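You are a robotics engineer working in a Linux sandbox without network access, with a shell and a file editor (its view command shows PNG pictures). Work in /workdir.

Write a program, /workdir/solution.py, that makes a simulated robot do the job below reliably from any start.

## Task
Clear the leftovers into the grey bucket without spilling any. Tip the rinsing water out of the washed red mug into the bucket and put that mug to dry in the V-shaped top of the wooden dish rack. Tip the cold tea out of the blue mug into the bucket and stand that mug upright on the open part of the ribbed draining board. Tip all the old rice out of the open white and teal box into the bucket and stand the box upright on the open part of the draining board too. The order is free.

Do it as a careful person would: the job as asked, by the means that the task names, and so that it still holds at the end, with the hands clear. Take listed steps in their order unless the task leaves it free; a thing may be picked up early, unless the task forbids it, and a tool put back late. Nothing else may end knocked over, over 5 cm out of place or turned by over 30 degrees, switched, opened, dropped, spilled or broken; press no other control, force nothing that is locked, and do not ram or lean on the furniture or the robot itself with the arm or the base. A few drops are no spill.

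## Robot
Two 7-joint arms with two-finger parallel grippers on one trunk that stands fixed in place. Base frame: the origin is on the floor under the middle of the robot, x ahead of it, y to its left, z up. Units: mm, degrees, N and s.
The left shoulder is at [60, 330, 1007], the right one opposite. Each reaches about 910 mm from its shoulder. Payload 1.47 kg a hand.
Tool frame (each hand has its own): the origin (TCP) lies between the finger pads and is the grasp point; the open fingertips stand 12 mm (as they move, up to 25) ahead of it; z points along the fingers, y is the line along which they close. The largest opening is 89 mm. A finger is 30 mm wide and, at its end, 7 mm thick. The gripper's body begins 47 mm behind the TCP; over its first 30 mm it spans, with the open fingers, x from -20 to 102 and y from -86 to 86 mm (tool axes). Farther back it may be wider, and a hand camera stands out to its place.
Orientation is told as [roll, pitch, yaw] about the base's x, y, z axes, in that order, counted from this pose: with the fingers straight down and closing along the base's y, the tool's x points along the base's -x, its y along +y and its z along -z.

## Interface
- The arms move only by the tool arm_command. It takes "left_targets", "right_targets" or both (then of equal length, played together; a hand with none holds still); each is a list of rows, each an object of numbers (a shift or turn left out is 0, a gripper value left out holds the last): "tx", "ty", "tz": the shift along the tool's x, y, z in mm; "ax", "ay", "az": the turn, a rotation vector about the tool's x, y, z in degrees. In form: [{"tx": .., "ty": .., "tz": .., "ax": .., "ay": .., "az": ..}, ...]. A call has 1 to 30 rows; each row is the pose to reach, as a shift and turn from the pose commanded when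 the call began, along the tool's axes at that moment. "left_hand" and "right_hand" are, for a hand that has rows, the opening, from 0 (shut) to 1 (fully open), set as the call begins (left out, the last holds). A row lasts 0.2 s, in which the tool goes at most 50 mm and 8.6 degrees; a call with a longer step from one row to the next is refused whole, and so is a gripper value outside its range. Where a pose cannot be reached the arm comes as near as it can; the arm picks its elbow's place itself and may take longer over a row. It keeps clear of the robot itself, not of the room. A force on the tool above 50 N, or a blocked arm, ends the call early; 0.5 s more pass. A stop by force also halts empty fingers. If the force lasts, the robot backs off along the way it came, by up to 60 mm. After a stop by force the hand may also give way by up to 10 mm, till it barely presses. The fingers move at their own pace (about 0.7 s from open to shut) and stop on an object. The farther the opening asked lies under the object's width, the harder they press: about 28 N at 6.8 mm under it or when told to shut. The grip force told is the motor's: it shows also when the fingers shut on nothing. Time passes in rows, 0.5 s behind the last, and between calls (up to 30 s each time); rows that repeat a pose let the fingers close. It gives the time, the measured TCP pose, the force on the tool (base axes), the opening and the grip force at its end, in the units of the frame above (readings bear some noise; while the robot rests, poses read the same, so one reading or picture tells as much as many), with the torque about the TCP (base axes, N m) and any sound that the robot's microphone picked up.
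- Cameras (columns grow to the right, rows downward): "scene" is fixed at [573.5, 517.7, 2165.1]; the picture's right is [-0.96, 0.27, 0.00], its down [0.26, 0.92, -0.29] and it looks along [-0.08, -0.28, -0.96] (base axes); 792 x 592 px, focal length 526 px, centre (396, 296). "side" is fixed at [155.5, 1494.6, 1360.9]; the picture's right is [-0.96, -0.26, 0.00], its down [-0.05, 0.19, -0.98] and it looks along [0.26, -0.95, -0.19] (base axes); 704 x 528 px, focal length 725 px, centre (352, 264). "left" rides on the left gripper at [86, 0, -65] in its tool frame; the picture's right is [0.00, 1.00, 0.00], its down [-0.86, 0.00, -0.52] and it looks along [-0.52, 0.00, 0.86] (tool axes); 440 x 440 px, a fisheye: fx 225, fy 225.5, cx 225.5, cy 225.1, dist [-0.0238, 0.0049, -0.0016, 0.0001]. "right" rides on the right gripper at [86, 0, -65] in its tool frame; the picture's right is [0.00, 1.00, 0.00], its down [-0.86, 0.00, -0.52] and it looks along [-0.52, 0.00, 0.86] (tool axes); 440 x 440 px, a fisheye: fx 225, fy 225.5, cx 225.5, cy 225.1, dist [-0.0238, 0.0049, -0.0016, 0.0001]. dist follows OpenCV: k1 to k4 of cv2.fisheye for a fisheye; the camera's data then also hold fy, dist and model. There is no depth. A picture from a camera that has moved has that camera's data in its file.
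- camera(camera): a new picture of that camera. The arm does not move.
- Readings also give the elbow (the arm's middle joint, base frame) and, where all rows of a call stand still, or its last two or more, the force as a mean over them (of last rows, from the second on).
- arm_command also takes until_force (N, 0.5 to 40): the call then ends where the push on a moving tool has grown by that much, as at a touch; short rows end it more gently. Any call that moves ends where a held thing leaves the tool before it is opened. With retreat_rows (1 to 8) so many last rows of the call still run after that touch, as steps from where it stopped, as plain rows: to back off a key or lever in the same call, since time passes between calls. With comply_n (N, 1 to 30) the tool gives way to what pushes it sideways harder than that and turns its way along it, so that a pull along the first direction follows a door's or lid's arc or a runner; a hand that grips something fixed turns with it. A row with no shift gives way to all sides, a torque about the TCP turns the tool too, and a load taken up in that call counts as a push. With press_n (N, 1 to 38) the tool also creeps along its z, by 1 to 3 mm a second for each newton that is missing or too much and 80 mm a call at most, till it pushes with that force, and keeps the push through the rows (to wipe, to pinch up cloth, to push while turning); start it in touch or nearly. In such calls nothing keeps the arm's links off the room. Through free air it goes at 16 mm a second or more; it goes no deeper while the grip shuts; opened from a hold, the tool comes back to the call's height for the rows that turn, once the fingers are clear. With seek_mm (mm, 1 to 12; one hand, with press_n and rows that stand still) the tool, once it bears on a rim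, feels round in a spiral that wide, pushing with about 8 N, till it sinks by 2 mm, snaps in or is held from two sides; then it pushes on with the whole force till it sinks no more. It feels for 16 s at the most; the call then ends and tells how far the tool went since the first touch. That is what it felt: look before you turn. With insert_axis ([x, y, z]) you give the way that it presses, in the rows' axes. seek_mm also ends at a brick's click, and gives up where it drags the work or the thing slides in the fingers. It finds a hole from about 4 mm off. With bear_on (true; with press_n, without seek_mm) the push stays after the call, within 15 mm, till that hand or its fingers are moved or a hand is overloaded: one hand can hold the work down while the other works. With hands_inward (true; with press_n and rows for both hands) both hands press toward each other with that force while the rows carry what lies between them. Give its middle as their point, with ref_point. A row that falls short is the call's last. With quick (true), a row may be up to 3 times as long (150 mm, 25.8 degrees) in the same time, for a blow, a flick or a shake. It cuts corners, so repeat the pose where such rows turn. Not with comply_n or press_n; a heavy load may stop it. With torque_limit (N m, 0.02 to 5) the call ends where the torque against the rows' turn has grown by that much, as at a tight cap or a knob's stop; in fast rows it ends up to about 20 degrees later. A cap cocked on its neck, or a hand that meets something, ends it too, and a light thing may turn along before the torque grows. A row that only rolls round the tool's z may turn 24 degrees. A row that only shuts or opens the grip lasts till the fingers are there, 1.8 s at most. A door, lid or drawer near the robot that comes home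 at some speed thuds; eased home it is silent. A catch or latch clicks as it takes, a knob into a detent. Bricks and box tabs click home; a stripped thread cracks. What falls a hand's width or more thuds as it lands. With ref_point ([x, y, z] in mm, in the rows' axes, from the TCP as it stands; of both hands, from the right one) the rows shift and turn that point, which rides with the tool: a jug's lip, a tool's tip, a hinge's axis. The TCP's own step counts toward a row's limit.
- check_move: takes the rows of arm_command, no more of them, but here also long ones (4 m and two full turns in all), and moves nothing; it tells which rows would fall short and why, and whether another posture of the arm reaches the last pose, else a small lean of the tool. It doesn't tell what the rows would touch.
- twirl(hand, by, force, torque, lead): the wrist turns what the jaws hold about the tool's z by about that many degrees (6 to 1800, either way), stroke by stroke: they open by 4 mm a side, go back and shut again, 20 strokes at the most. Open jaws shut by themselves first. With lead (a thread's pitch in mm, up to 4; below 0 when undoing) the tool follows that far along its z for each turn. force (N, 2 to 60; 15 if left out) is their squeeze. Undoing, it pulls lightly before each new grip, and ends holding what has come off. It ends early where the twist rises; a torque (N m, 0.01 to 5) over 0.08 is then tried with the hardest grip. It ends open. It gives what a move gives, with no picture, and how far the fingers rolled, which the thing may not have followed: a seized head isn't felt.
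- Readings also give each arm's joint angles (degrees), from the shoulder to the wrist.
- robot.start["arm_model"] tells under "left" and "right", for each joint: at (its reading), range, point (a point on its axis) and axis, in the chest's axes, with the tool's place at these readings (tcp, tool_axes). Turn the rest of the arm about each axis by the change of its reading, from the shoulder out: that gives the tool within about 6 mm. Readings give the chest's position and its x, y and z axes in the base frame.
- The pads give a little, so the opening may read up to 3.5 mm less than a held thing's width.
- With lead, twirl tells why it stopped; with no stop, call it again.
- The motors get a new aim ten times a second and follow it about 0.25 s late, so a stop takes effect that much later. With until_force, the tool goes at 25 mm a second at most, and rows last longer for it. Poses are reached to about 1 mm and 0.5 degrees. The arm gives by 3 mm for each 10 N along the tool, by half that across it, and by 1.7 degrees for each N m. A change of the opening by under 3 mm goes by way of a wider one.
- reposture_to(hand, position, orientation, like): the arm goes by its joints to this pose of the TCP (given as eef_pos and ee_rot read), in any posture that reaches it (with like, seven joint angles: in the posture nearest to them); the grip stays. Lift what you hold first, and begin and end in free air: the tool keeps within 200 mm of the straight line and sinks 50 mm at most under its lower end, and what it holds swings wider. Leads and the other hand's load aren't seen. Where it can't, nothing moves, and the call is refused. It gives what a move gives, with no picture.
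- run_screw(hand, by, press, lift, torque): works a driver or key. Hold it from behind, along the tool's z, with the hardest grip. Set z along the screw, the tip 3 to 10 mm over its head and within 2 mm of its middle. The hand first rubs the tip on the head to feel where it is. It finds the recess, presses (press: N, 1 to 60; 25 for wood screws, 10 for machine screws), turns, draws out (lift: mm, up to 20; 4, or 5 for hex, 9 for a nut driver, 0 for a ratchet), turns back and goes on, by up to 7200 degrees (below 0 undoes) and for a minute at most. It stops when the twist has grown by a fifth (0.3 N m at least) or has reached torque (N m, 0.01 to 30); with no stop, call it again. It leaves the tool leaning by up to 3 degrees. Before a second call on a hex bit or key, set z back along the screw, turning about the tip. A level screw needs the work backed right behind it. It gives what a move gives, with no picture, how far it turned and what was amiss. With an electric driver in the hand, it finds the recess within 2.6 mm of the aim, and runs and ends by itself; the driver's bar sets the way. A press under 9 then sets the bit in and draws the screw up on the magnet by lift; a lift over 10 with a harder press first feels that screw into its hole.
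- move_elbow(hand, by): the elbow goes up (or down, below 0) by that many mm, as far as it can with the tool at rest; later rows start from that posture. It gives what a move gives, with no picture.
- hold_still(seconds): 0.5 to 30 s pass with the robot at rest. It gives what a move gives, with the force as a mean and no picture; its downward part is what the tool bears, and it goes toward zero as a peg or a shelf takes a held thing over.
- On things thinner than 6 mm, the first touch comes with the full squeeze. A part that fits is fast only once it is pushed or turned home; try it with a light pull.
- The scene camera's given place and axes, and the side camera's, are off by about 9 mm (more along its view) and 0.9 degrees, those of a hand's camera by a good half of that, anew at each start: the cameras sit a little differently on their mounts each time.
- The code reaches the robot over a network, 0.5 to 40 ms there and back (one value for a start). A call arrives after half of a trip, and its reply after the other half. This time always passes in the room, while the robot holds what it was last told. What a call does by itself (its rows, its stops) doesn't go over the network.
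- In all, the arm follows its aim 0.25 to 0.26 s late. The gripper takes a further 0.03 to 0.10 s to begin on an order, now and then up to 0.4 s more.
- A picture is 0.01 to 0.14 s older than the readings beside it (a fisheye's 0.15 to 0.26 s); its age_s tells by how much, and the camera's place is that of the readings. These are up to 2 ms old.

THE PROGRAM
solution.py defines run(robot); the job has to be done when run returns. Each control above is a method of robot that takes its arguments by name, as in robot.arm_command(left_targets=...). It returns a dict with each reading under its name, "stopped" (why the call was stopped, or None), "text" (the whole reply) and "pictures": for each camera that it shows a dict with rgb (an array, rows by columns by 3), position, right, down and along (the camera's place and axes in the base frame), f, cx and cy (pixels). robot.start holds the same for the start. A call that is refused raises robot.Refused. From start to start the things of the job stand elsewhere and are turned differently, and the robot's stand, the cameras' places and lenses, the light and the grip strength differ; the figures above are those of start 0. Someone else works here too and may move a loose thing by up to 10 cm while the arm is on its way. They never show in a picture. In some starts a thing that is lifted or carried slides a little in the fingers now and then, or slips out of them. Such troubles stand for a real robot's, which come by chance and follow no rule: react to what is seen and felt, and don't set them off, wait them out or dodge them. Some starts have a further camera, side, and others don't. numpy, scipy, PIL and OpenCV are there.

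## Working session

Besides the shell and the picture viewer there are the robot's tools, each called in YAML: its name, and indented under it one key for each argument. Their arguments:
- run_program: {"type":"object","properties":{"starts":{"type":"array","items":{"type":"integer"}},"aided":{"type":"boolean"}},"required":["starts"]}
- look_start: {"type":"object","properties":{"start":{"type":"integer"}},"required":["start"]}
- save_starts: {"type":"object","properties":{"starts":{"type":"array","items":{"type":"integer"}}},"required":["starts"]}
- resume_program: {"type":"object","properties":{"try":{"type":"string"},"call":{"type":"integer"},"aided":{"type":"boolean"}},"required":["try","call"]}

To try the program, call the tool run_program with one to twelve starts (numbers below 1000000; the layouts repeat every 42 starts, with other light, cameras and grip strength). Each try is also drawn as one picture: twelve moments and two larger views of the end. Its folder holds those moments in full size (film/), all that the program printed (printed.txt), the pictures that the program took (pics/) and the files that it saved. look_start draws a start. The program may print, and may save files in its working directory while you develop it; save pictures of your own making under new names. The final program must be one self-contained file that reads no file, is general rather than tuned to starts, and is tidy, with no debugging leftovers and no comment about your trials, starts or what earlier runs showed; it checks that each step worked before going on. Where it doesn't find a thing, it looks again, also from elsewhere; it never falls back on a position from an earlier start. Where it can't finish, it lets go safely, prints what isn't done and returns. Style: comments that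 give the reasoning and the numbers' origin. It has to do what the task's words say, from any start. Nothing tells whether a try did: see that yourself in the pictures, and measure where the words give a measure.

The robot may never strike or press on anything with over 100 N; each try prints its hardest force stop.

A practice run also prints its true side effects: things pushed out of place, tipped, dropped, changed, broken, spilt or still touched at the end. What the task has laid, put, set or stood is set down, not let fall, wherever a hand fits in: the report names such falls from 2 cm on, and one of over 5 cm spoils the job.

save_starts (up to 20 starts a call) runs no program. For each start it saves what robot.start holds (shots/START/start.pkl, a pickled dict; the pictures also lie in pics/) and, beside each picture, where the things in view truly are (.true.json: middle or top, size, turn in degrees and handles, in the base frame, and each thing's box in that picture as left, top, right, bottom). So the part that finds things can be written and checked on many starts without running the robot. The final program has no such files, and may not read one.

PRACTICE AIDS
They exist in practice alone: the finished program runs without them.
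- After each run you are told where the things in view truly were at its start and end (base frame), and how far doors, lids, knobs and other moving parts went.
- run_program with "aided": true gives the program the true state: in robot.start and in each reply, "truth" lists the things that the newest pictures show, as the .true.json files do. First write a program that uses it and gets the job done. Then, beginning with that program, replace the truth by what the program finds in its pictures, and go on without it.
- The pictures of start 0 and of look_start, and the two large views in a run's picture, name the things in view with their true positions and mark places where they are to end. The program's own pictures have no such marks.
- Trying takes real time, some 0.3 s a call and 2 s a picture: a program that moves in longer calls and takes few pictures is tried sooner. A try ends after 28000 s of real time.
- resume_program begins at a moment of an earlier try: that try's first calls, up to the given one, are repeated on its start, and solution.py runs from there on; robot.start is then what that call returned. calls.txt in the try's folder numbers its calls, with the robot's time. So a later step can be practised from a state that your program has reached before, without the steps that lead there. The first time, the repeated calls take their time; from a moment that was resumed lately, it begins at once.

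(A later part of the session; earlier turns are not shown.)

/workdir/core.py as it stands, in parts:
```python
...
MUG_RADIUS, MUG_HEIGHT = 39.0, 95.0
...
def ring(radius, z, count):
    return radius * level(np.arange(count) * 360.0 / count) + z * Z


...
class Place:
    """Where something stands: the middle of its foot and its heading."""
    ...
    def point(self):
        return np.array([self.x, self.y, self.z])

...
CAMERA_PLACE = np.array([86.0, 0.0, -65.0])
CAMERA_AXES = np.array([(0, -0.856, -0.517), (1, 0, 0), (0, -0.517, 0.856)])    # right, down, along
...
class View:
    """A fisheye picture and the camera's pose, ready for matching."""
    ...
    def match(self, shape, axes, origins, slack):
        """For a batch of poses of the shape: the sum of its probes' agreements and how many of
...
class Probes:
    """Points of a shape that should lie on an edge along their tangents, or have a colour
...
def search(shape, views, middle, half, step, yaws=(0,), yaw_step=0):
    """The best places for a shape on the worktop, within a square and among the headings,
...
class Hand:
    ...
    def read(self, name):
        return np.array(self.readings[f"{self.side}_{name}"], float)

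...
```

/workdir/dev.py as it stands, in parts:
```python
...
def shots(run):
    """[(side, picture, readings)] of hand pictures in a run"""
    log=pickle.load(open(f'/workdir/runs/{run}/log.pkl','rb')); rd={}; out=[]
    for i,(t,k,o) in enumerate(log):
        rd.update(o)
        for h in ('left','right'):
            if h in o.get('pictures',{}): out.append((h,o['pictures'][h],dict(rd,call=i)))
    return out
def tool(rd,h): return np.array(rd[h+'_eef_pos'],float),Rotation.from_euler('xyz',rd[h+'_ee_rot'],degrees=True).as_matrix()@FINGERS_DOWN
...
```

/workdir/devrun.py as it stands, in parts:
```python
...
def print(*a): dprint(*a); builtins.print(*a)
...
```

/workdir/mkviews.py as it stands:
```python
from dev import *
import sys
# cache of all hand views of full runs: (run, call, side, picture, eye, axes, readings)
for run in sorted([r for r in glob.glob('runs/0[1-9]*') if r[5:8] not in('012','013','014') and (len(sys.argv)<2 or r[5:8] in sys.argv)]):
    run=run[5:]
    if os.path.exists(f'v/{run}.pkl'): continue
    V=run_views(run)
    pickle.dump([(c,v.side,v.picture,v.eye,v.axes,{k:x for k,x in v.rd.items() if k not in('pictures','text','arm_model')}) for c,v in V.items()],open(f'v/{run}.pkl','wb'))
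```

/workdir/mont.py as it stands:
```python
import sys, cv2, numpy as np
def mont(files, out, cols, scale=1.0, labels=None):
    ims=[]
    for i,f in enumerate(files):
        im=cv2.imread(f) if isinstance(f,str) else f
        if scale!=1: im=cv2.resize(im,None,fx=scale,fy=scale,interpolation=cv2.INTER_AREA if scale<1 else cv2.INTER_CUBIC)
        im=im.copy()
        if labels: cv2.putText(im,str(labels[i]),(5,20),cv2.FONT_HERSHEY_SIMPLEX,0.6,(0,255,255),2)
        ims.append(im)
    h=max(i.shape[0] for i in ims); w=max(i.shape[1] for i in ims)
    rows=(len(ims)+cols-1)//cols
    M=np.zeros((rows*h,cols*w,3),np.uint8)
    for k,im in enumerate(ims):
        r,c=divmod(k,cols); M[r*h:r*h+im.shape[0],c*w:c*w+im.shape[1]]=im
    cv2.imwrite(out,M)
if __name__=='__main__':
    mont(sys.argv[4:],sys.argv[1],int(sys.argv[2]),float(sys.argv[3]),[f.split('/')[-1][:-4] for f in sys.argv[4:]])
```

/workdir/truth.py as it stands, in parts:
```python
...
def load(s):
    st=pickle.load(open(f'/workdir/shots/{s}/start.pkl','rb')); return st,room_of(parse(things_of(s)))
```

```bash
cd /workdir && python3 - <<'E'
import pickle,numpy as np,cv2
np.set_printoptions(precision=1,suppress=True,linewidth=200)
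L=pickle.load(open('runs/022_start840017/log.pkl','rb'))
for i in list(range(79,90))+list(range(95,105)):
    n,a,o=L[i]
    if n=='camera': continue
    rows=a.get('right_targets',[])
    print(i,n,len(rows),a.get('right_hand'),o['time_s'],o['right_eef_pos'],o['right_ee_rot'],o['right_force'],o['right_torque'],o['right_grip_width'],o['right_grip_force'],(o['stopped'] or '')[:30])
print(L[101][2]['text'][:900])
for r in L[101][1]['right_targets']: print(np.array(list(r.values())))
ims=[np.asarray(L[i][2]['pictures']['right']['rgb'])[:,:,::-1] for i in (84,100,108)]
cv2.imwrite('v/a.png',np.hstack(ims))
E
```

```text
79 arm_command 3 None 139.7 [473.5, -76.3, 1046.0] [0.0, 46.0, 176.2] [0.5, 0.7, 0.2] [-0.04, -0.02, 0.0] 88.6 0.0 
80 arm_command 20 None 144.9 [542.0, -81.5, 979.4] [0.0, 46.0, 176.7] [1.2, 0.1, 0.0] [0.02, -0.02, 0.0] 88.6 0.1 
81 arm_command 5 0.0 146.7 [542.2, -81.3, 979.5] [0.1, 46.0, 176.8] [0.2, 0.0, -0.2] [-0.02, -0.06, -0.03] 78.6 26.9 
82 arm_command 6 None 148.4 [541.0, -80.1, 1031.5] [-0.3, 45.9, 176.2] [0.0, -0.3, -3.2] [0.01, -0.03, 0.0] 78.3 26.8 
83 hold_still 0 None 149.5 [541.0, -80.3, 1031.4] [-0.3, 45.9, 176.2] [-0.2, -0.8, -3.2] [0.03, 0.0, 0.0] 78.3 27.1 
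85 arm_command 3 None 152.7 [541.9, -80.9, 1030.4] [0.0, 45.4, 176.4] [-0.1, 0.0, -3.4] [-0.02, 0.0, 0.0] 78.3 26.6 
86 arm_command 22 None 157.1 [541.7, -81.7, 1007.0] [0.1, 45.5, 176.5] [1.2, -1.0, -2.3] [-0.04, -0.04, 0.0] 78.3 26.7 stopped in row 20 (right hand)
87 arm_command 5 1.0 158.9 [541.7, -81.7, 1007.0] [0.2, 45.5, 176.5] [0.5, -0.2, 0.2] [0.0, 0.01, 0.01] 89.0 0.1 
88 arm_command 13 None 162.0 [474.1, -77.3, 1074.1] [-0.1, 45.8, 176.7] [-0.4, 0.8, 0.2] [0.02, 0.03, 0.0] 89.0 0.1 
89 arm_command 5 1.0 163.5 [474.1, -77.3, 1074.0] [-0.1, 45.8, 176.7] [1.2, -0.3, 0.1] [-0.01, -0.03, -0.01] 89.0 0.0 
95 arm_command 3 None 176.3 [473.9, -80.4, 1046.1] [-0.3, 46.3, 179.2] [-0.4, 1.0, -0.6] [-0.01, -0.01, -0.03] 89.0 0.0 
96 arm_command 20 None 181.6 [541.6, -80.6, 979.3] [0.0, 45.8, 179.4] [0.1, -0.7, -0.3] [0.0, 0.01, 0.01] 89.0 0.1 
97 arm_command 5 0.0 183.3 [541.6, -80.6, 979.4] [0.0, 45.8, 179.5] [-0.4, 0.3, 0.7] [0.07, 0.0, 0.04] 78.7 26.6 
98 arm_command 6 None 185.0 [542.7, -79.7, 1030.4] [0.1, 45.9, 179.5] [0.5, 0.8, -3.3] [0.0, -0.01, -0.02] 78.7 26.5 
99 hold_still 0 None 186.1 [542.7, -79.7, 1030.3] [0.1, 45.9, 179.6] [-1.2, 0.5, -3.3] [0.01, -0.01, 0.01] 78.7 26.5 
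101 arm_command 9 None 190.1 [542.7, -81.5, 1117.9] [-0.1, 46.2, 179.6] [0.3, -0.3, 0.9] [-0.01, -0.02, -0.01] 0.1 21.8 stopped in row 9 (right hand):
102 arm_command 5 1.0 192.3 [542.7, -81.5, 1117.8] [-0.1, 46.2, 179.6] [0.2, 1.0, 0.0] [0.01, -0.01, 0.02] 88.9 0.0 
103 arm_command 13 None 195.4 [474.1, -81.0, 1183.2] [-0.1, 46.2, 179.5] [1.3, 1.2, -0.4] [-0.02, 0.02, 0.01] 88.9 0.1 
104 arm_command 5 1.0 197.0 [474.2, -81.0, 1183.1] [-0.1, 46.2, 179.6] [-0.9, 1.0, 0.3] [0.02, -0.02, -0.01] 88.9 0.1 
time_s: 190.1
left_eef_pos: [225.7, 444.8, 1219.5]
left_ee_rot: [0.1, 14.9, -145.2]
left_force: [0.2, 0.2, -0.4]
left_torque: [-0.01, -0.01, 0.01]
left_grip_width: 89.0
left_grip_force: 0.1
left_joint angles: [-33.6, -54.8, -0.4, 118.8, -0.4, 101.1, 0.7]
left_elbow: [-114.0, 214.2, 1217.5]
right_eef_pos: [542.7, -81.5, 1117.9]
right_ee_rot: [-0.1, 46.2, 179.6]
right_force: [0.3, -0.3, 0.9]
right_torque: [-0.01, -0.02, -0.01]
right_grip_width: 0.1
right_grip_force: 21.8
right_joint angles: [-30.3, -26.6, 56.0, 125.5, -0.6, 28.5, 31.8]
right_elbow: [-5.9, -237.6, 1280.9]
right joints allow a turn about the tool's z of: [190.0, -230.0]
chest position: [0.2, -0.1, 1007.1]
chest axes: [[1.0, 0.0, 0.0], [0.0, 1.0, 0.0], [0.0, 0.0, 1.0]]
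stopped in row 9 (right hand): the held thing left the tool; the commanded pose is now the measured one
[ 2.2  1.  -2.7  0.   0.1  0.1]
[ 9.3  1.  -9.7  0.   0.1  0.1]
[ 19.5   1.1 -19.5   0.    0.1   0.1]
[ 31.1   1.1 -30.7   0.    0.1   0.1]
[ 42.7   1.1 -42.    0.    0.1   0.1]
[ 52.8   1.1 -51.8   0.    0.1   0.1]
[ 59.9   1.1 -58.7   0.    0.1   0.1]
[ 62.7   1.1 -61.4   0.    0.1   0.1]
[ 62.7   1.1 -61.4   0.    0.1   0.1]
```

View /workdir/v/a.png

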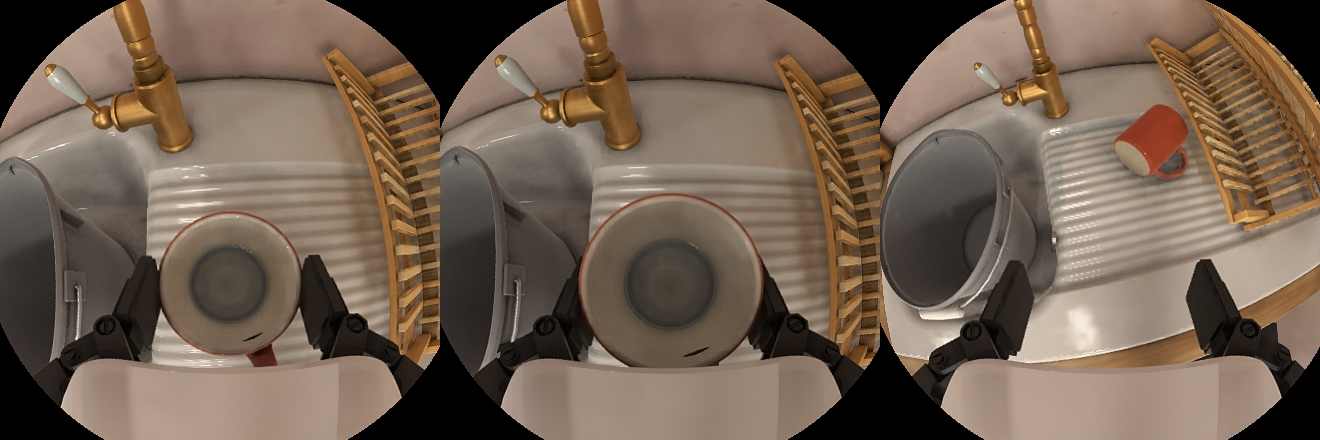

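```bash
cd /workdir && sed -n 150,462p src/d_see.py
```

```text
    inside: Thing = None


def strokes(lines, spacing):
    """Evenly spaced points on straight lines, and their directions."""
    points, tangents = [], []
    for start, end in np.array(lines, float):
        length = np.linalg.norm(end - start)
        count = max(round(length / spacing), 1)
        points.append(start + (np.arange(count)[:, None] + 0.5) / count * (end - start))
        tangents.append(np.tile((end - start) / length, (count, 1)))
    return np.vstack(points), np.vstack(tangents)


def circle(radius, z, count, **options):
    return Probes(ring(radius, z, count), np.cross(Z, ring(1, 0, count)), **options)


def rate_poses(shape, views, axes, origins, slack):
    """Mean agreement over the views. A little weight on no agreement keeps a barely seen
    pose from winning."""
    total, seen = np.zeros((2, len(axes)))
    for begin in range(0, len(axes), 1000):
        part = slice(begin, begin + 1000)
        for view in views:
            agreement, count = view.match(shape, axes[part], origins[part], slack)
            total[part] += agreement
            seen[part] += count
    return total / (seen + 0.2 * sum(probes.weight for probes in shape if probes.sign > 0))


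def fit(shape, views, pose_of, grid, steps, count=8):
    """The parameters that match best, with their agreement, best first. The grid is searched
    with slack for its steps in mm, which come first; then its highest peaks are climbed in
    ever smaller steps."""
    steps = np.array(steps, float)
    scores = rate_poses(shape, views, *pose_of(grid), 0.5 * steps[:2].max())
    peaks = []
    for _ in range(count):
        peaks.append(grid[scores.argmax()])
        scores[(np.abs(grid - peaks[-1]) <= 1.5 * steps).all(1)] = -np.inf
    peaks, each = np.array(peaks), np.arange(count)
    around = mesh(*[[0, -1, 1] if step else [0] for step in steps]) * steps
    for scale, slack in ((0.5, 0.3), (0.25, 0.15), (0.12, 0), (0.05, 0)):
        for _ in range(8):
            trials = peaks[:, None] + scale * around
            scores = rate_poses(shape, views, *pose_of(np.vstack(trials)), slack * steps[:2].max())
            scores = scores.reshape(count, -1)
            pick = scores.argmax(1)
            peaks, scores = trials[each, pick], scores[each, pick]
            if not pick.any():
                break
    order = np.argsort(-scores)
    return peaks[order], scores[order]


def upright(places):
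    """Poses from rows of x, y and heading, standing on the worktop."""
    return turn(Z, places[:, 2]), np.column_stack([places[:, :2], np.full(len(places), COUNTER_Z)])


def camera_shift(pictures):
    """How far the camera sits from its nominal place, in its own axes, going by where it sees
    the open fingers. They are black and the same in all pictures, so they stand out in the
    brightest value of each pixel. The mount's error in angle is mostly taken up too."""
    picture = dict(pictures[0], rgb=np.max([one["rgb"] for one in pictures], 0))
    outline = np.array([((-12, 44.4, 11.4), (12, 44.4, 11.4)), ((-14.5, 44.4, 8), (-14.5, 44.4, -16)),
                        ((15, 47.5, 11.1), (15, 50.5, 11.1)), ((15, 51.65, 10), (15, 51.65, 0)),
                        ((15, 52.7, -5), (15, 52.7, -20))])
    fingers = [Probes(*strokes(np.vstack([outline, outline * (1, -1, 1)]), 1.5))]
    grid = mesh(np.arange(-12, 13, 1.5), np.arange(-12, 13, 1.5), np.arange(-21, 22, 3))
    shifts, scores = fit(fingers, [View(picture, CAMERA_PLACE, CAMERA_AXES, of="fingers")],
                         lambda rows: (np.tile(np.eye(3), (len(rows), 1, 1)), -rows @ CAMERA_AXES.T),
                         grid, (1.5, 1.5, 3))
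    NOTE("shift", shifts[0], scores[0])
    return shifts[0] if scores[0] > LEAST_AGREEMENT["fingers"] else np.zeros(3)


def wall(radius, heights, count, inside=False):
    """Points on a round wall, and their normals."""
    points = np.vstack([ring(radius, z, count) for z in heights])
    return dict(points=points, normals=points * (1, 1, 0) / (-radius if inside else radius))


def wall_outline(heights):
    """The two upright edges that a mug's wall shows from any side."""
    points = wall(MUG_RADIUS, heights, 16)
    return Probes(**points, tangents=np.tile(Z, (16 * len(heights), 1)), outline=True, weight=5)


def mug_shape(colour):
    """Glazed in its colour outside, and white on the rim and inside."""
    return [Probes(**wall(MUG_RADIUS, (30, 60, 84), 12), colour=colour, weight=3),
            circle(MUG_RADIUS - 0.5, MUG_HEIGHT - 1, 28, weight=2), circle(MUG_RADIUS - 3, MUG_HEIGHT, 20),
            wall_outline((25, 55, 80)),
            Probes(**wall(MUG_RADIUS - 3, (84,), 12, inside=True), colour=colour, sign=-1),
            Probes(**wall(MUG_RADIUS - 3, (84,), 12, inside=True), colour="wood", sign=-1)]


def handle_shape(colour):
    """A glazed bow, 13 mm wide."""
    bow = np.array([(42, 0, 77), (54, 0, 79), (66, 0, 73), (72, 0, 60),
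                    (69, 0, 45), (58, 0, 30), (42, 0, 20)])
    points, tangents = strokes(np.stack([bow[:-1], bow[1:]], 1), 4)
    sides = np.vstack([points + 6.5 * Y, points - 6.5 * Y])
    return [Probes(points, colour=colour), Probes(sides, np.vstack([tangents, tangents]), weight=0.7)]


def rectangle(length, width, z):
    corners = np.array([(1, 1, 0), (-1, 1, 0), (-1, -1, 0), (1, -1, 0)]) * (length / 2, width / 2, 0) + z * Z
    return np.stack([corners, np.roll(corners, -1, 0)], 1)


def box_shape():
    """White, with a teal band at the foot of its wide faces. The flaps lean in, so the dark
    opening is smaller than the body."""
    def faces(along, across, heights):
        wide = mesh(along, [-1, 1], heights)
        narrow = mesh([-1, 1], across, heights)
        return dict(points=np.vstack([wide, narrow]) * (BOX_FACES[0] / 2, BOX_FACES[1] / 2, 1),
                    normals=np.vstack([wide * Y, narrow * X]))
    foot, along = strokes(rectangle(*BOX_FACES, 1), 14)
    rim, round_rim = strokes(rectangle(*BOX_MOUTH, BOX_HEIGHT + 1), 8)
    return [Probes(rim, round_rim, normals=Z, weight=2.5),
            Probes(rim, round_rim, normals=np.cross(round_rim, Z)),
            Probes(foot, along, normals=np.cross(along, Z)),
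            Probes(**faces([-1, 1], [-1, 1], [25, 60, 95, 125]), tangents=np.tile(Z, (32, 1)), weight=3),
            Probes(**faces([-0.8, 0, 0.8], [-0.5, 0.5], [90, 140]), colour="wood", sign=-1, weight=3),
            Probes(**faces([-0.8, 0.8], [], [10, 30, 50]), colour="teal", weight=1.5)]


def sink_shape():
    """The white sink's front and left edges, against the wooden worktop."""
    def border(inset):
        return strokes([((inset, -950, 4), (inset, -inset, 4)), ((inset, -inset, 4), (420, -inset, 4))], 18)
    left = strokes([((10, 0, 4), (330, 0, 4))], 12)
    return [Probes(*border(0)), Probes(*left, weight=0.5), Probes(border(16)[0], colour="wood", sign=-1),
            Probes(border(-16)[0], colour="wood"), Probes(left[0] + 16 * Y, colour="wood", weight=0.5),
            Probes(left[0] - 16 * Y, colour="wood", sign=-1, weight=0.5)]


def bucket_shape():
    """Both edges of the rim, and the shade inside."""
    rim = BUCKET_RIM_Z - COUNTER_Z
    return [circle(BUCKET_RADIUS, rim, 60), circle(BUCKET_RADIUS - 6, rim, 60),
            Probes(ring(BUCKET_RADIUS - 30, rim, 24), colour="dark", weight=0.3)]


def rack_shape():
    """The outer edges of the rails, the frames at both ends, and free space round them."""
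    def rails(*places):
        return strokes([((-175, y, z), (195, y, z)) for y, z in places], 14)

    def frames(x):
        return strokes([((x, -30, 168), (x, -125, 270))], 10)
    front = strokes([((-197, 110, 25), (-197, -120, 262)), ((-182, 25, 150), (-182, 130, 238))], 14)[0]
    return [Probes(*rails((190, 79), (141, 238)), weight=3), Probes(*rails((-130, 274))),
            Probes(*frames(-203), weight=0.5), Probes(*frames(-191), weight=0.5),
            Probes(*frames(207), weight=0.3),
            Probes(rails((180, 75), (132, 234), (-120, 262))[0], colour="wood"),
            Probes(front, colour="wood", weight=0.5),
            Probes(rails((204, 79), (-145, 290))[0], colour="wood", sign=-1),
            Probes(np.vstack([frames(-222)[0], frames(232)[0]]), colour="wood", sign=-1, weight=0.5)]


def search(shape, views, middle, half, step, yaws=(0,), yaw_step=0):
    """The best places for a shape on the worktop, within a square and among the headings,
    with their agreements."""
    reach = np.arange(-(half // step), half // step + 1) * step
    grid = mesh(middle[0] + reach, middle[1] + reach, yaws)
    found, scores = fit(shape, views, upright, grid, (step, step, yaw_step))
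    return [Place(*one) for one in found], scores


def handle_heading(colour, views, place):
    """Where the mug's colour sticks out of its body's outline, and how much of the handle shows
    there. A handle that the body hides says nothing, so the sum counts and not the mean."""
    body = place.outward(np.vstack([ring(MUG_RADIUS + 2, z, 24) for z in (0, MUG_HEIGHT)]))
    yaws = np.arange(-180, 180, 1.5)
    poses = upright(mesh([place.x], [place.y], yaws))
    glaze, sides = (sum(view.without(body).match([probes], *poses, 0)[0] for view in views)
                    for probes in handle_shape(colour))
    pick = (glaze + sides).argmax()
    return yaws[pick], glaze[pick]


def proof_needed(thing, place):
    """Chance hardly ever puts the best match just where the thing was last seen, so three
    quarters of the usual agreement will do there."""
    return 0.75 if thing.place is not None and place.apart(thing.place) < 12 else 1.0


def find_mug(thing, views, middle, half):
    """Rim and outline tell a mug, and the glaze on its wall or its handle tells which one."""
    shape, found = mug_shape(thing.colour), []
    for place, score in zip(*search(shape, views, middle, half, 7)):
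        place.yaw, handle = handle_heading(thing.colour, views, place)
        pose = np.eye(3)[None], place.point[None]
        glaze = handle + sum(view.match(shape[:1], *pose, 0)[0][0] for view in views)
        found.append((score + 0.1 * min(glaze, 1), place, score, glaze, handle))
    _, place, score, glaze, handle = max(found, key=lambda one: one[0])
    NOTE("find", thing.name, place, score, glaze, handle)
    if handle < 0.08:
        # A hidden handle is where it was, unless the mug has been moved.
        if thing.place is None or place.apart(thing.place) > 10:
            return None
        place.yaw = thing.place.yaw
    return place if score > LEAST_AGREEMENT["mug"] * proof_needed(thing, place) and glaze > 0.25 else None


def find_box(thing, views, middle, half):
    """It looks the same after half a turn, so the heading nearer to the last one is given."""
    (place, *_), (score, *_) = search(box_shape(), views, middle, half, 10, np.arange(0, 180, 10), 10)
    NOTE("find", thing.name, place, score)
    if thing.place is not None:
        place.yaw = thing.place.yaw + wrap(2 * (place.yaw - thing.place.yaw)) / 2
    return place if score > LEAST_AGREEMENT["box"] * proof_needed(thing, place) else None


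def find_thing(thing, views, middle, half):
    """Where the thing stands upright, or None."""
    return (find_mug if thing.is_mug else find_box)(thing, views, middle, half)


def find_sink(views):
    """Its front left corner lies before the robot's left shoulder."""
    (place, *_), (score, *_) = search(sink_shape(), views, (300, 410), 160, 12, np.arange(-8, 9, 2), 2)
    NOTE("sink", place, score)
    return place if score > LEAST_AGREEMENT["sink"] else None


def find_bucket(views, middle, half):
    (place, *_), (score, *_) = search(bucket_shape(), views, middle, half, 7)
    NOTE("bucket", place, score)
    return place if score > LEAST_AGREEMENT["bucket"] else None


def find_rack(views, middle, half):
    (place, *_), (score, *_) = search(rack_shape(), views, middle, half, 10, np.arange(-30, 31, 3), 3)
    NOTE("rack", place, score)
    return place if score > LEAST_AGREEMENT["rack"] else None


def track(shape, view, place, places, steps, least_score, least_shift):
    """The new place of something that has been moved, or None. Much of it is hidden when the
    hand is over it, so a new place has to fit well, and clearly better than the old one."""
    best = fit(shape, [view], upright, places, steps)[0][0]
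    old, new = rate_poses(shape, [view], *upright(np.array([(place.x, place.y, place.yaw), best])), 3)
    NOTE("track", best - (place.x, place.y, place.yaw), old, new)
    moved = place.apart(Place(*best)) > least_shift or abs(best[2] - place.yaw) > 4
    return Place(*best) if moved and new > max(old + 0.12, least_score) else None


def track_bucket(view, room):
    """The basin leaves it little room to move in."""
    offsets = mesh(np.arange(-42, 43, 7), np.arange(-77, 78, 7), [0])
    places = room.sink.outward(BASIN_MIDDLE + offsets) * (1, 1, 0)
    return track(bucket_shape(), view, room.bucket, places, (7, 7, 0), LEAST_AGREEMENT["moved bucket"], 20)


def track_rack(view, rack):
    """From just over the V its ends are out of sight, and a shift along it does no harm."""
    offsets = mesh([0], np.arange(-105, 106, 5), np.arange(-20, 21, 2))
    places = np.column_stack([rack.outward(offsets)[:, :2], rack.yaw + offsets[:, 2]])
    return track(rack_shape(), view, rack, places, (0, 5, 2), LEAST_AGREEMENT["moved rack"], 12)


def lies_in_rack(thing, views, rack):
    """Whether the mug is seen lying along the V, down in its seat."""
    def lying(seats):
        axes = turn(Z, rack.yaw + seats[:, 3]) @ turn(Y, -90.0)
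        return axes, rack.outward(seats[:, :3]) - axes[..., 2] * MUG_HEIGHT / 2
    around = np.arange(-12, 13, 6)
    grid = mesh(np.arange(-170, 171, 6), SEAT[0] + around, SEAT[1] + around, [0])
    seats, scores = fit(mug_shape(thing.colour), views, lying, grid, (6, 6, 6, 6))
    NOTE("lying", seats[0], scores[0])
    return scores[0] > LEAST_AGREEMENT["lying mug"] and np.hypot(*(seats[0, 1:3] - SEAT)) < 20


def inside_shape(thing):
    """What shows of a held thing, whose mouth faces the camera. The mouth alone would fit
    two tilts; the bottom, or the wall where that is hidden, tells them apart."""
    if thing.is_mug:
        glaze, *_, lining, _ = mug_shape(thing.colour)
        return [circle(MUG_RADIUS - 0.5, MUG_HEIGHT - 1, 48, weight=2), glaze, lining,
                circle(MUG_RADIUS - 5, 16, 24, weight=2, inside=thing), wall_outline((20, 45, 70))]
    mouth = rectangle(*BOX_MOUTH_NEAR, BOX_HEIGHT + 1)
    bottom = rectangle(BOX_FACES[0] - 3, BOX_FACES[1] - 3, 14)
    return [Probes(*strokes(mouth, 4), weight=2), Probes(*strokes(mouth[1::2], 4)),
            Probes(*strokes(bottom, 8), weight=1.2, inside=thing)]


def measure_hold(thing, view, tcp, axes, hold):
    """The hold as it is now, or None. Between flat pads a thing can only slide and swing in
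    their plane; a sideways shift is fitted too, to take up the camera's error."""
    def holds(rows):
        return np.column_stack([rows[:, 2], 0 * rows[:, 2], rows[:, :2], np.full(len(rows), hold[4])])

    def held(rows):
        pose = holding_pose(np.zeros(3), np.zeros(len(rows)), holds(rows))
        turned = axes @ tool_axes(pose).transpose(0, 2, 1)
        return turned, tcp - rotate(turned, pose[:, :3]) + rows[:, 3:] * axes[:, 1]
    before, steps = np.array([[*hold[[2, 3, 0]], 0]]), (3, 3, 4, 1.5)
    grid = before + mesh(np.arange(-24, 25, 3), np.arange(-21, 49, 3), np.arange(-48, 49, 4), [0])
    shape = inside_shape(thing)
    fits = fit(shape, [view], held, before, steps, count=1), fit(shape, [view], held, grid, steps)
    rows, scores = map(np.concatenate, zip(*fits))
    # A thing's inner edges can mimic its mouth, so a big change has to fit clearly better.
    # And farther along than the grid goes, the pads would not have it any more.
    change = np.abs(rows - before)
    pick = (scores - np.minimum(change.max(1) / 200, 0.12) - (change[:, 0] > 25)).argmax()
    NOTE("hold", holds(rows)[pick], scores[pick], scores[0], scores[1])
    return holds(rows)[pick] if scores[pick] > LEAST_AGREEMENT["load"] else None
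```

```bash
cd /workdir && for k in "red mug" "blue mug" "rice box"; do echo "$k"; grep -h "find $k" runs/01[6-9]*/dev.txt runs/02[0-2]*/dev.txt | awk '{for(i=1;i<=NF;i++) if($i ~ /\)$/){print $(i+1),$(i+2),$(i+3)}}' | sort -n | awk '{a[NR]=$0} END{printf "n=%d: ",NR; for(i=1;i<=26&&i<=NR;i++) printf "%s | ",a[i]; print ""}'; done; grep -l "left the tool\|slipped out" runs/*/dev.txt | wc -l; ls -d runs/01[6-9]* runs/02* | wc -l
```

```text
red mug
n=214: 0.11 1.49 0.81 | 0.15 1.34 1.00 | 0.16 1.44 0.99 | 0.17 1.45 0.99 | 0.17 1.46 0.99 | 0.18 1.59 0.81 | 0.19 1.52 0.47 | 0.20 1.59 0.73 | 0.20 1.62 0.76 | 0.20 1.63 0.97 | 0.21 1.58 0.73 | 0.21 1.59 0.72 | 0.23 1.83 0.90 | 0.24 1.04 0.91 | 0.25 0.97 0.91 | 0.25 0.98 0.92 | 0.26 0.99 0.90 | 0.26 1.00 0.87 | 0.27 0.90 0.90 | 0.27 0.92 0.83 | 0.27 1.03 0.99 | 0.28 0.86 0.86 | 0.28 0.90 0.90 | 0.28 0.97 0.86 | 0.28 1.01 0.91 | 0.28 1.01 0.94 | 
blue mug
n=171: 0.19 0.94 0.93 | 0.21 0.92 0.88 | 0.22 0.96 0.93 | 0.23 0.00 0.00 | 0.23 0.42 0.42 | 0.23 0.48 0.47 | 0.23 0.95 0.93 | 0.24 0.40 0.36 | 0.24 0.91 0.87 | 0.24 0.94 0.90 | 0.24 0.94 0.94 | 0.25 0.38 0.35 | 0.25 0.44 0.44 | 0.25 0.93 0.93 | 0.25 0.94 0.89 | 0.25 0.95 0.95 | 0.25 0.96 0.88 | 0.25 0.99 0.97 | 0.25 0.99 0.99 | 0.26 0.38 0.37 | 0.26 0.39 0.36 | 0.26 0.52 0.50 | 0.26 0.91 0.87 | 0.26 0.96 0.91 | 0.26 0.97 0.94 | 0.26 0.97 0.95 | 
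rice box
n=188: 0.14   | 0.16   | 0.16   | 0.32   | 0.33   | 0.33   | 0.33   | 0.34   | 0.34   | 0.34   | 0.34   | 0.35   | 0.35   | 0.35   | 0.35   | 0.35   | 0.35   | 0.35   | 0.35   | 0.35   | 0.35   | 0.35   | 0.36   | 0.36   | 0.36   | 0.36   | 
9
51
```

```bash
cd /workdir && sed -n 1,150p src/d_see.py && cat dev.py
```

```text
# --------------------------------------------------------------------------------------
# Seeing: shapes of known size are moved about until they match the hand cameras' pictures
# --------------------------------------------------------------------------------------

COLOURS = ("red", "blue", "teal", "wood", "dark")
# A match's agreement runs from 0 (chance) to 1. Blur, grain and hidden parts leave a true match
# 0.3 to 0.7 of it; the least that counts lies between that and what clutter gives the same shape.
LEAST_AGREEMENT = {"fingers": 0.4, "sink": 0.45, "bucket": 0.2, "rack": 0.35, "mug": 0.18, "box": 0.29,
                   "moved bucket": 0.42, "moved rack": 0.25, "lying mug": 0.22, "load": 0.25}


def soft(value, middle, width):
    """Goes from 0 to 1 as the value passes the middle."""
    return 0.5 + 0.5 * np.tanh((value - middle) / width)


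def colour_maps(rgb):
    """How much each pixel is of each of the COLOURS. Ratios of the channels do not change
    with the light, and the cast is taken from the palest pixels, which are the white sink
    and the white gripper."""
    light = np.log(cv2.GaussianBlur(rgb.astype(np.float32), (0, 0), 0.7) + 8)
    warm, cool, value = light[..., 0] - light[..., 1], light[..., 2] - light[..., 1], light.mean(-1)
    white = np.percentile(value, 93)
    pale = (value > white - 0.5) & (np.hypot(warm, cool) < 0.2)
    if pale.any():
        warm, cool = warm - np.median(warm[pale]), cool - np.median(cool[pale])
    return np.dstack([
        soft(warm + 0.9 * cool, 0.15, 0.08) * soft(warm, 0.25, 0.08),
        soft(cool, 0.1, 0.05) * soft(-warm, 0.14, 0.06),
        soft(-warm - 2.5 * np.abs(cool), 0.15, 0.1),
        soft(-cool, 0.17, 0.06) * soft(warm, 0.08, 0.04),
        1 - soft(value, white - 0.85, 0.15)]).astype(np.float32)


def edge_field(rgb, scale):
    """Each pixel's edge as a complex number of length up to 1 with twice the angle of its
    gradient, so that both polarities agree and mere texture averages out."""
    smooth = cv2.GaussianBlur(np.sqrt(rgb.astype(np.float32)), (0, 0), 0.8 * scale)
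    gradient = scale * (np.gradient(smooth, axis=1) + 1j * np.gradient(smooth, axis=0))
    return (gradient ** 2).sum(-1) / ((np.abs(gradient) ** 2).sum(-1) + 0.35)


class View:
    """A fisheye picture and the camera's pose, ready for matching."""
    DIRECTIONS = 16

    def __init__(self, picture, eye, axes, of="room"):
        """Left out are the black corners, and the gripper unless the view is of its "fingers".
        A view of its "load" leaves out only its body, and is so near that edges are broad."""
        self.picture, self.eye, self.axes = picture, eye, axes
        rgb = np.asarray(picture["rgb"])
        row, column = np.indices(rgb.shape[:2])
        row, column = row - picture["cy"], column - picture["cx"]
        lit = cv2.erode((rgb.max(-1) > 5).astype(np.uint8), np.ones((3, 3)))
        usable = (lit | (np.hypot(row, column) < 215)) & (np.hypot(row, column) < 240)
        if of != "fingers":
            usable = usable & (row < (138 if of == "load" else 120))
        if of == "room":
            usable = usable & ((row < 32 + 2 * np.maximum(np.abs(column) - 125, 0)) | (np.abs(column) < 68))
        self.usable = usable.astype(np.float32)
        self.field = edge_field(rgb, 2.0 if of == "load" else 1.0) * self.usable
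        self.colours = dict(zip(COLOURS, cv2.split(colour_maps(rgb))))
        self.spread = {}

    def edges(self, radius):
        """For each direction, stacked one under the other: how strong an edge runs that way
        within so many pixels. To save memory, -1 to 1 are kept as the bytes 0 to 254."""
        if radius not in self.spread:
            disc = cv2.getStructuringElement(cv2.MORPH_ELLIPSE, (2 * radius + 1,) * 2)
            layers = [(-self.field * np.exp(-2j * np.pi * k / self.DIRECTIONS)).real.astype(np.float32)
                      for k in range(self.DIRECTIONS)]
            layers = [cv2.dilate(cv2.GaussianBlur(layer, (0, 0), 0.8), disc) for layer in layers]
            layers = [cv2.blur(layer, (radius | 1,) * 2) for layer in layers]
            self.spread[radius] = cv2.convertScaleAbs(np.vstack(layers), alpha=127, beta=127)
        return self.spread[radius]

    def project(self, points):
        """Pixels as complex numbers, by OpenCV's fisheye model."""
        x, y, z = np.moveaxis(((points - self.eye) @ self.axes).astype(np.float32), -1, 0)
        off = np.hypot(x, y) + 1e-6
        angle = np.minimum(np.arctan2(off, z), 1.6)
        lens, square = self.picture, angle * angle
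        k = np.asarray(lens["dist"], np.float32)
        scale = angle * (1 + square * (k[0] + square * (k[1] + square * (k[2] + square * k[3])))) / off
        return x * scale * lens["f"] + lens["cx"] + 1j * (y * scale * lens["fy"] + lens["cy"])

    def without(self, points):
        """The same picture, blind to what lies in the outline of these points."""
        pixels = self.project(points)
        hull = cv2.convexHull(np.column_stack([pixels.real, pixels.imag]).round().astype(np.int32))
        rest = copy.copy(self)
        rest.usable = cv2.erode(cv2.fillConvexPoly(self.usable.copy(), hull, 0), np.ones((3, 3)))
        return rest

    @staticmethod
    def sample(image, pixels):
        columns, rows = pixels.real.astype(np.float32), pixels.imag.astype(np.float32)
        return cv2.remap(image, columns, rows, cv2.INTER_LINEAR)

    def match(self, shape, axes, origins, slack):
        """For a batch of poses of the shape: the sum of its probes' agreements and how many of
        them are in view, both weighted. Edges may be off by slack mm."""
        distance = np.linalg.norm(self.eye - origins - axes @ shape[0].points.mean(0), axis=1)
        slack_pixels = slack * self.picture["f"] / np.median(distance)
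        radius = min((0, 1, 2, 3, 5, 8), key=lambda r: abs(r - slack_pixels))
        eyes = rotate(axes.transpose(0, 2, 1), self.eye - origins)
        total, seen = np.zeros(len(axes)), np.zeros(len(axes))
        for probes in shape:
            points = probes.points @ axes.transpose(0, 2, 1) + origins[:, None]
            pixels = self.project(points)
            weight = self.sample(self.usable, pixels) * probes.weight / len(probes.points)
            sight = eyes[:, None] - probes.points
            sight /= np.linalg.norm(sight, axis=-1, keepdims=True)
            if probes.inside:
                rise = (probes.inside.height - probes.points[:, 2:]) / np.maximum(sight[..., 2:], 0.01)
                weight = weight * probes.inside.in_mouth(probes.points + sight * rise)
            if probes.colour:
                agreement = probes.sign * self.sample(self.colours[probes.colour], pixels)
            else:
                along = self.project(points + probes.tangents @ axes.transpose(0, 2, 1)) - pixels
                layer = np.round(np.angle(along) / np.pi * self.DIRECTIONS) % self.DIRECTIONS
                agreement = self.sample(self.edges(radius), pixels + 1j * layer * len(self.usable)) / 127 - 1
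                # An edge that points at the camera is short in the picture, and counts less.
                length = np.sqrt(1.001 - (sight * probes.tangents).sum(-1) ** 2)
                weight, sight = weight * length, sight / length[..., None]
            if probes.normals is not None:
                facing = (sight * probes.normals).sum(-1)
                shown = 1.5 - 6 * np.abs(facing) if probes.outline else 4 * facing - 0.2
                weight = weight * np.clip(shown, 0, 1)
            total += (weight * agreement).sum(1)
            seen += weight.sum(1) * (probes.sign > 0)
        return total, seen


@dataclass
class Probes:
    """Points of a shape that should lie on an edge along their tangents, or have a colour
    (with sign -1 it counts against them). With normals they count only when seen from that
    side or, as the outline of a round wall, when the sight grazes them. Those inside a thing
    count only when seen through its mouth."""
    points: np.ndarray
    tangents: np.ndarray = None
    colour: str = None
    sign: float = 1.0
    normals: np.ndarray = None
    weight: float = 1.0
    outline: bool = False
    inside: Thing = None
import pickle,glob,numpy as np,cv2
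from truth import *
from mont import mont
np.set_printoptions(precision=1,suppress=True,linewidth=200)
def shots(run):
    """[(side, picture, readings)] of hand pictures in a run"""
    log=pickle.load(open(f'/workdir/runs/{run}/log.pkl','rb')); rd={}; out=[]
    for i,(t,k,o) in enumerate(log):
        rd.update(o)
        for h in ('left','right'):
            if h in o.get('pictures',{}): out.append((h,o['pictures'][h],dict(rd,call=i)))
    return out
def tool(rd,h): return np.array(rd[h+'_eef_pos'],float),Rotation.from_euler('xyz',rd[h+'_ee_rot'],degrees=True).as_matrix()@FINGERS_DOWN
def cam_axes(p): return np.array([p[k] for k in ('right','down','along')],float).T
def views_of(run,base='tcp',ncal=None):
    S=shots(run); sh={}
    for h in ('left','right'):
        P=[p for k,p,rd in S if k==h and rd[h+'_grip_width']>87]
        sh[h]=camera_shift(P[:ncal])
    V=[]
    for h,p,rd in S:
        tcp,ax=tool(rd,h); A=cam_axes(p)
        v=View(p,(tcp+ax@CAMERA_PLACE if base=='tcp' else np.array(p['position']))+A@sh[h],A); v.side=h; v.rd=rd; V.append(v)
    return V,sh
def big(v,k=2): return cv2.resize(cv2.cvtColor(np.asarray(v.picture['rgb']),cv2.COLOR_RGB2BGR),None,fx=k,fy=k,interpolation=cv2.INTER_CUBIC)
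def px(v,P,k=1):
    c=v.project(np.asarray(P,float)); return (np.stack([c.real,c.imag],-1)+0.5)*k-0.5
def line(im,v,P,col=(0,255,0),k=2,n=12):
    P=np.asarray(P,float); Q=np.concatenate([np.linspace(a,b,n) for a,b in zip(P[:-1],P[1:])])
    cv2.polylines(im,[np.round(px(v,Q,k)*16).astype(np.int32)],False,col,1,cv2.LINE_AA,4)
def dots(im,v,P,col=(0,255,0),k=2,r=1):
    for u in px(v,P,k): cv2.circle(im,tuple(np.round(u*16).astype(int).tolist()),r*16,col,-1,cv2.LINE_AA,4)
def crop(im,v,P,k,half):
    u=px(v,P,k); return cv2.getRectSubPix(im,(2*half,2*half),(float(u[0]),float(u[1])))
def show(v,shape,axes,origin,k=2,im=None):
    im=big(v,k) if im is None else im
    for p in shape:
        P=p.points@axes.T+origin
        if p.normals is not None: P=P[((v.eye-P)*(p.normals@axes.T)).sum(1)>0]
        if len(P): dots(im,v,P,(0,255,0) if not p.colour else (0,255,255) if p.sign>0 else (255,0,255),k)
    return im
RUNS=[r[5:] for r in sorted(glob.glob('runs/009*'))]
def start_of(run): return int(run.split('start')[1])
import os
def all_views(extra=True):
    """[(start, room, [(picture, eye, axes, side)])], cached"""
    if not os.path.exists('v/views.pkl'):
        D=[]
        for run in RUNS:
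            V,sh=views_of(run); D.append((start_of(run),[(v.picture,v.eye,v.axes,v.side) for v in V]))
        pickle.dump(D,open('v/views.pkl','wb'))
    for s,L in pickle.load(open('v/views.pkl','rb')):
        V=[]
        for p,e,a,h in L: v=View(p,e,a); v.side=h; V.append(v)
        yield s,load(s)[1],V
def run_views(run):
    """{call: view} of a full run, calibrated from its survey"""
    S=shots(run)[2:]; sh={h:camera_shift([p for k,p,rd in S[:8] if k==h]) for h in ('left','right')}; V={}
    for h,p,rd in S:
        tcp,ax=tool(rd,h); A=ax@CAMERA_AXES; v=View(p,tcp+ax@CAMERA_PLACE+A@sh[h],A); v.side=h; v.rd=rd; V[rd['call']]=v
    return V
def cmap(v):
    m=colour_maps(np.asarray(v.picture['rgb'])); C=np.array([(0,0,255),(255,0,0),(200,255,0),(0,140,200),(200,200,200),(60,0,60)])
    return np.clip(m@C,0,255).astype(np.uint8)
def cached(run,want=None):
    """{call: view} from the cache made by mkviews.py; want(call,side,eye,axes,rd) filters"""
    V={}
    for c,h,p,e,a,rd in pickle.load(open(f'/workdir/v/{run}.pkl','rb')):
        if want is None or want(c,h,e,a,rd): v=View(p,e,a); v.side=h; v.rd=rd; v.run=run; v.call=c; V[c]=v
    return V
FULL=[r[2:-4] for r in sorted(glob.glob('v/01*.pkl'))]
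def sheet(ims,n,f='v/a.png'):
    ims=list(ims)
    while len(ims)%n: ims.append(ims[0]*0)
    cv2.imwrite(f,np.vstack([np.hstack(ims[i:i+n]) for i in range(0,len(ims),n)]))
def label(im,s,y=16): cv2.putText(im,s,(3,y),0,.5,(0,0,0),3,cv2.LINE_AA); cv2.putText(im,s,(3,y),0,.5,(255,255,255),1,cv2.LINE_AA); return im
from scipy.optimize import least_squares
def tri(obs,x0):
    """obs: [(view, pixel x, pixel y)] in native pixels"""
    def f(x): return np.concatenate([px(v,np.array(x))-(a,b) for v,a,b in obs])
    r=least_squares(f,np.array(x0,float),diff_step=1e-3); return r.x,r.fun
def rays(v,step=2):
    r,c=np.mgrid[0:440:step,0:440:step]; p=v.picture; u=np.stack([(c-p['cx'])/p['f'],(r-p['cy'])/p['fy']],-1).reshape(-1,1,2)
    td=np.linalg.norm(u,axis=-1)[:,0]; th=td.copy(); k=p['dist']
    for _ in range(6): th=td/(1+k[0]*th**2+k[1]*th**4+k[2]*th**6+k[3]*th**8)
    d=np.column_stack([u[:,0]/np.maximum(td,1e-9)[:,None]*np.sin(th)[:,None],np.cos(th)])
    return d@v.axes.T,r.shape
def march(v,f,k=2):
    d,sh=rays(v); t=np.full(len(d),40.)
    for _ in range(60): t=np.minimum(t+np.maximum(f(v.eye+t[:,None]*d),0),2000)
    t=cv2.resize(t.reshape(sh).astype(np.float32),None,fx=2*k,fy=2*k,interpolation=cv2.INTER_NEAREST)
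    e=(cv2.dilate(t,np.ones((2,2)))-cv2.erode(t,np.ones((2,2))))>t*0.06
    im=big(v,k); im[e]=(0,255,0); return im
```

```bash
cd /workdir && cat > z1.py <<'E'
from dev import *
import re,sys
for path in sorted(glob.glob('runs/02[02]*'))+sorted(glob.glob('runs/019*')):
    run=path[5:]; S=shots(run)[2:]; L=open(path+'/dev.txt').read().split('\n')
    sh=[np.array([float(x) for x in re.search(r'shift \[(.*)\]',l)[1].split()]) for l in L[:2]]; sh=dict(left=sh[0],right=sh[1])
    out=[]
    for l in L:
        m=re.match(r'(\d+) t\d+ find (\w+) mug \((.*)\) (\S+) (\S+) (\S+)',l)
        if not m: continue
        c=int(m[1]); col=m[2]; side='right' if col=='red' else 'left'; pl=Place(*map(float,m[3].split(',')))
        use=[s for s in S if s[0]==side and (s[2]['call']==c if c>45 else s[2]['call']<=c)]
        V=[]
        for h,p,rd in use:
            tcp,ax=tool(rd,h); A=ax@CAMERA_AXES; V.append(View(p,tcp+ax@CAMERA_PLACE+A@sh[h],A))
        mouth=[Probes(np.vstack([ring(r,MUG_HEIGHT,12) for r in (12,26)]),colour=col)]
        t=np.array([np.ravel(v.match(mouth,np.eye(3)[None],pl.point[None],0)) for v in V]).sum(0)
        out.append(f"{col[0]}{m[4][1:]}/{t[0]/max(t[1],1e-6):.2f}".replace('/0.','/.'))
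    print(run[1:],' '.join(o for o in out if float(o.split('/')[1])>0.04), len(out))
E
python3 z1.py
```

```text
20_start100806  7
20_start1051  5
20_start12645  7
20_start210010  7
20_start32638  7
20_start378012  7
20_start4748  7
20_start630013  9
20_start63005  22
20_start924011  7
22_start126028  5
22_start168020  7
22_start16807  7
22_start252018  5
22_start29425  7
22_start299 r.45/.05 7
22_start420003  7
22_start42029  7
22_start63005  7
22_start840017 r.19/.70 r.18/.78 r.21/.82 r.20/.83 r.20/.82 r.21/.81 22
22_start84021  5
22_start8414  9
19_start0  7
19_start16  5
19_start26  7
19_start27  9
19_start28  5
19_start29  7
19_start30  9
19_start31  5
19_start8  7
19_start9  5
```

```bash
cd /workdir && grep -n "rice box\|Stopped\|replan\|hold \[\|stage" runs/022_start63005/dev.txt | awk -F: '$1>40' | cut -d: -f2- | cut -c1-170 | tail -62; cat rp.py why.py
```

```text
131 t268 stage lift 78.0 88.5
133 t270 hold [46.7  0.   3.5 75.  28.5] 0.51 0.51 0.51
134 t275 stage to_bucket 78.0 88.5
136 t276 hold [47.5  0.   4.4 75.6 28.5] 0.52 0.52 0.52
140 t292 stage tip 78.0 88.5
142 t293 hold [45.7  0.   5.7 77.8 28.5] 0.47 0.47 0.47
147 t308 stage right 78.0 88.5
149 t309 hold [45.7  0.   5.3 76.8 28.5] 0.50 0.50 0.50
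150 t315 stage to_board 78.0 88.5
152 t316 hold [44.1  0.   3.9 76.3 28.5] 0.49 0.49 0.49
159 t332 plan rice box [ 78.   0.  30. 108.   0.] 0.14 ['take', 'unseat', 'lift', 'to_bucket', 'tip', 'right', 'to_board', 'stand']
168 t353 find rice box (549.1,567.2,47.3) 0.39
172 t365 stage unseat 46.7 88.5
174 t366 hold [125.2   0.   13.3 143.    0. ] 0.66 0.55 0.66
The rice box has moved in the fingers.
174 t366 replan ('lift', 'to_bucket', 'tip', 'right', 'to_board', 'stand') None
174 t366 replan ('right', 'shift', 'stand') None
Stopped with the rice box: there is no way on in this hold
179 t379 find rice box (635.5,689.7,6.9) 0.16
185 t387 find rice box (595.5,620.0,47.5) 0.40
185 t387 plan rice box [ 78.   0.  30. 108.   0.] 0.14 ['take', 'unseat', 'lift', 'to_bucket', 'tip', 'right', 'to_board', 'stand']
191 t400 find rice box (595.5,620.5,47.5) 0.39
195 t411 stage unseat 46.6 88.5
197 t413 hold [ 78.8   0.   33.9 108.8   0. ] 0.57 0.57 0.66
198 t417 stage lift 46.6 88.5
200 t418 hold [ 79.5   0.   31.6 107.6   0. ] 0.55 0.55 0.66
201 t425 stage to_bucket 46.6 88.5
203 t426 hold [ 78.5   0.   34.1 108.6   0. ] 0.60 0.60 0.66
207 t445 stage tip 46.6 88.5
209 t446 hold [ 78.3   0.   34.4 108.8   0. ] 0.60 0.60 0.66
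214 t462 stage right 46.6 88.5
216 t463 hold [ 78.5   0.   34.1 108.5   0. ] 0.60 0.60 0.66
217 t468 stage to_board 46.6 88.5
219 t469 hold [125.5   0.   10.  143.6   0. ] 0.66 0.55 0.66
The rice box has moved in the fingers.
219 t469 replan ('to_board', 'stand') None
219 t469 replan ('right', 'shift', 'stand') None
Stopped with the rice box: there is no way on in this hold
235 t511 find rice box (595.0,663.1,125.0) 0.14
240 t518 find rice box (632.0,659.8,45.5) 0.38
240 t518 plan rice box [ 70.   0.  30. 122.   0.] -0.37 ['take', 'unseat', 'lift', 'to_board', 'stand']
251 t556 find rice box (631.5,659.3,44.5) 0.40
255 t568 stage unseat 46.5 88.5
257 t569 hold [ 71.2   0.   34.4 122.8   0. ] 0.53 0.53 0.52
258 t573 stage lift 46.5 88.5
260 t574 hold [ 71.3   0.   34.2 122.4   0. ] 0.52 0.52 0.50
263 t585 stage to_board 46.5 88.5
265 t586 hold [ 71.    0.   34.5 122.5   0. ] 0.53 0.53 0.53
272 t604 find rice box (534.7,-103.1,106.0) 0.35
The rice box is emptied and in its place.
# replan offline: rp.py RUN CALL THING(0 red,1 box,2 blue) hold stages
from dev import *
import sys,core
def setup(run,call,k,hold):
    log=pickle.load(open(f'runs/{run}/log.pkl','rb')); rd={}
    for t,a,o in log[:call+1]: rd.update(o)
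    st,room=load(start_of(run)%42); t=room.things[k]; h=t.hand; o='left' if h=='right' else 'right'
    if k: room.things[0].place=None; room.things[0].done=True
    A=Arm(log[0][2],h); c,r=Arm(log[0][2],o).balls(np.array([rd[o+'_joint angles']]))[:2]
    P=Planner(A,room,(c[0],r),0.0,np.random.default_rng(0))
    class R: start=log[0][2]
    H=Hand(R,h,rd); H.trail=[np.zeros(6)]
    return P,t,Candidates(H.q[None],H.pose[None],np.array([hold],float))
if __name__=='__main__':
    P,t,W=setup(sys.argv[1],int(sys.argv[2]),int(sys.argv[3]),eval(sys.argv[4])); print(W.q,W.pose)
    for stage in sys.argv[5].split(','):
        if len(W): W=getattr(P,stage)(t,W)
        print(stage,len(W),len(W) and W.margin.max().round(2),end=' | ')
    if len(W): b=W.best(); print('\n',b.path[0],b.merit)
from rp import *
import collections
def verbose(P):
    old=Planner.rate; C=collections.Counter()
    def rate(self,ways,pose,rounds,load=None,skip=(),low=False):
        ok=old(self,ways,pose,rounds,load,skip,low); q=ways.q
        _,miss,fr=self.arm.solve(q,pose,0); lim=np.minimum(q-self.arm.low,self.arm.high-q); gap=self.gaps(q,load,skip,low)
        for i in np.flatnonzero(~ok):
            k='J%d'%(lim[i].argmin()+1) if lim[i].min()<3+21*self.least_margin else 'sing' if fr[i]<0.06+0.13*self.least_margin else 'miss' if miss[i]>3 else 'gap'
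            if k=='gap':
                c,r,tcp,tl=self.arm.balls(q[i:i+1]); d=self.room.distance(c[0],skip)-r; d[:4]=99
                l=99 if load is None else (self.room.distance(load[i]@tl[0].T+tcp[0],skip)-3).min()
                k=f'room{d.argmin()}' if abs(d.min()-gap[i])<.1 else 'load' if abs(l-gap[i])<.1 else 'self/V'
            C[(ways.path.shape[1]-1,k)]+=1
        return ok
    Planner.rate=rate; return C
if __name__=='__main__':
    P,t,W=setup(sys.argv[1],int(sys.argv[2]),int(sys.argv[3]),eval(sys.argv[4])); C=verbose(P); print(P.arm.low,P.arm.high)
    for stage in sys.argv[5].split(','):
        if len(W): W=getattr(P,stage)(t,W)
        print(stage,len(W),len(W) and W.margin.max().round(2),dict(C)); C.clear()
        if 0<len(W)<4: print(np.c_[W.q,W.pose])
```

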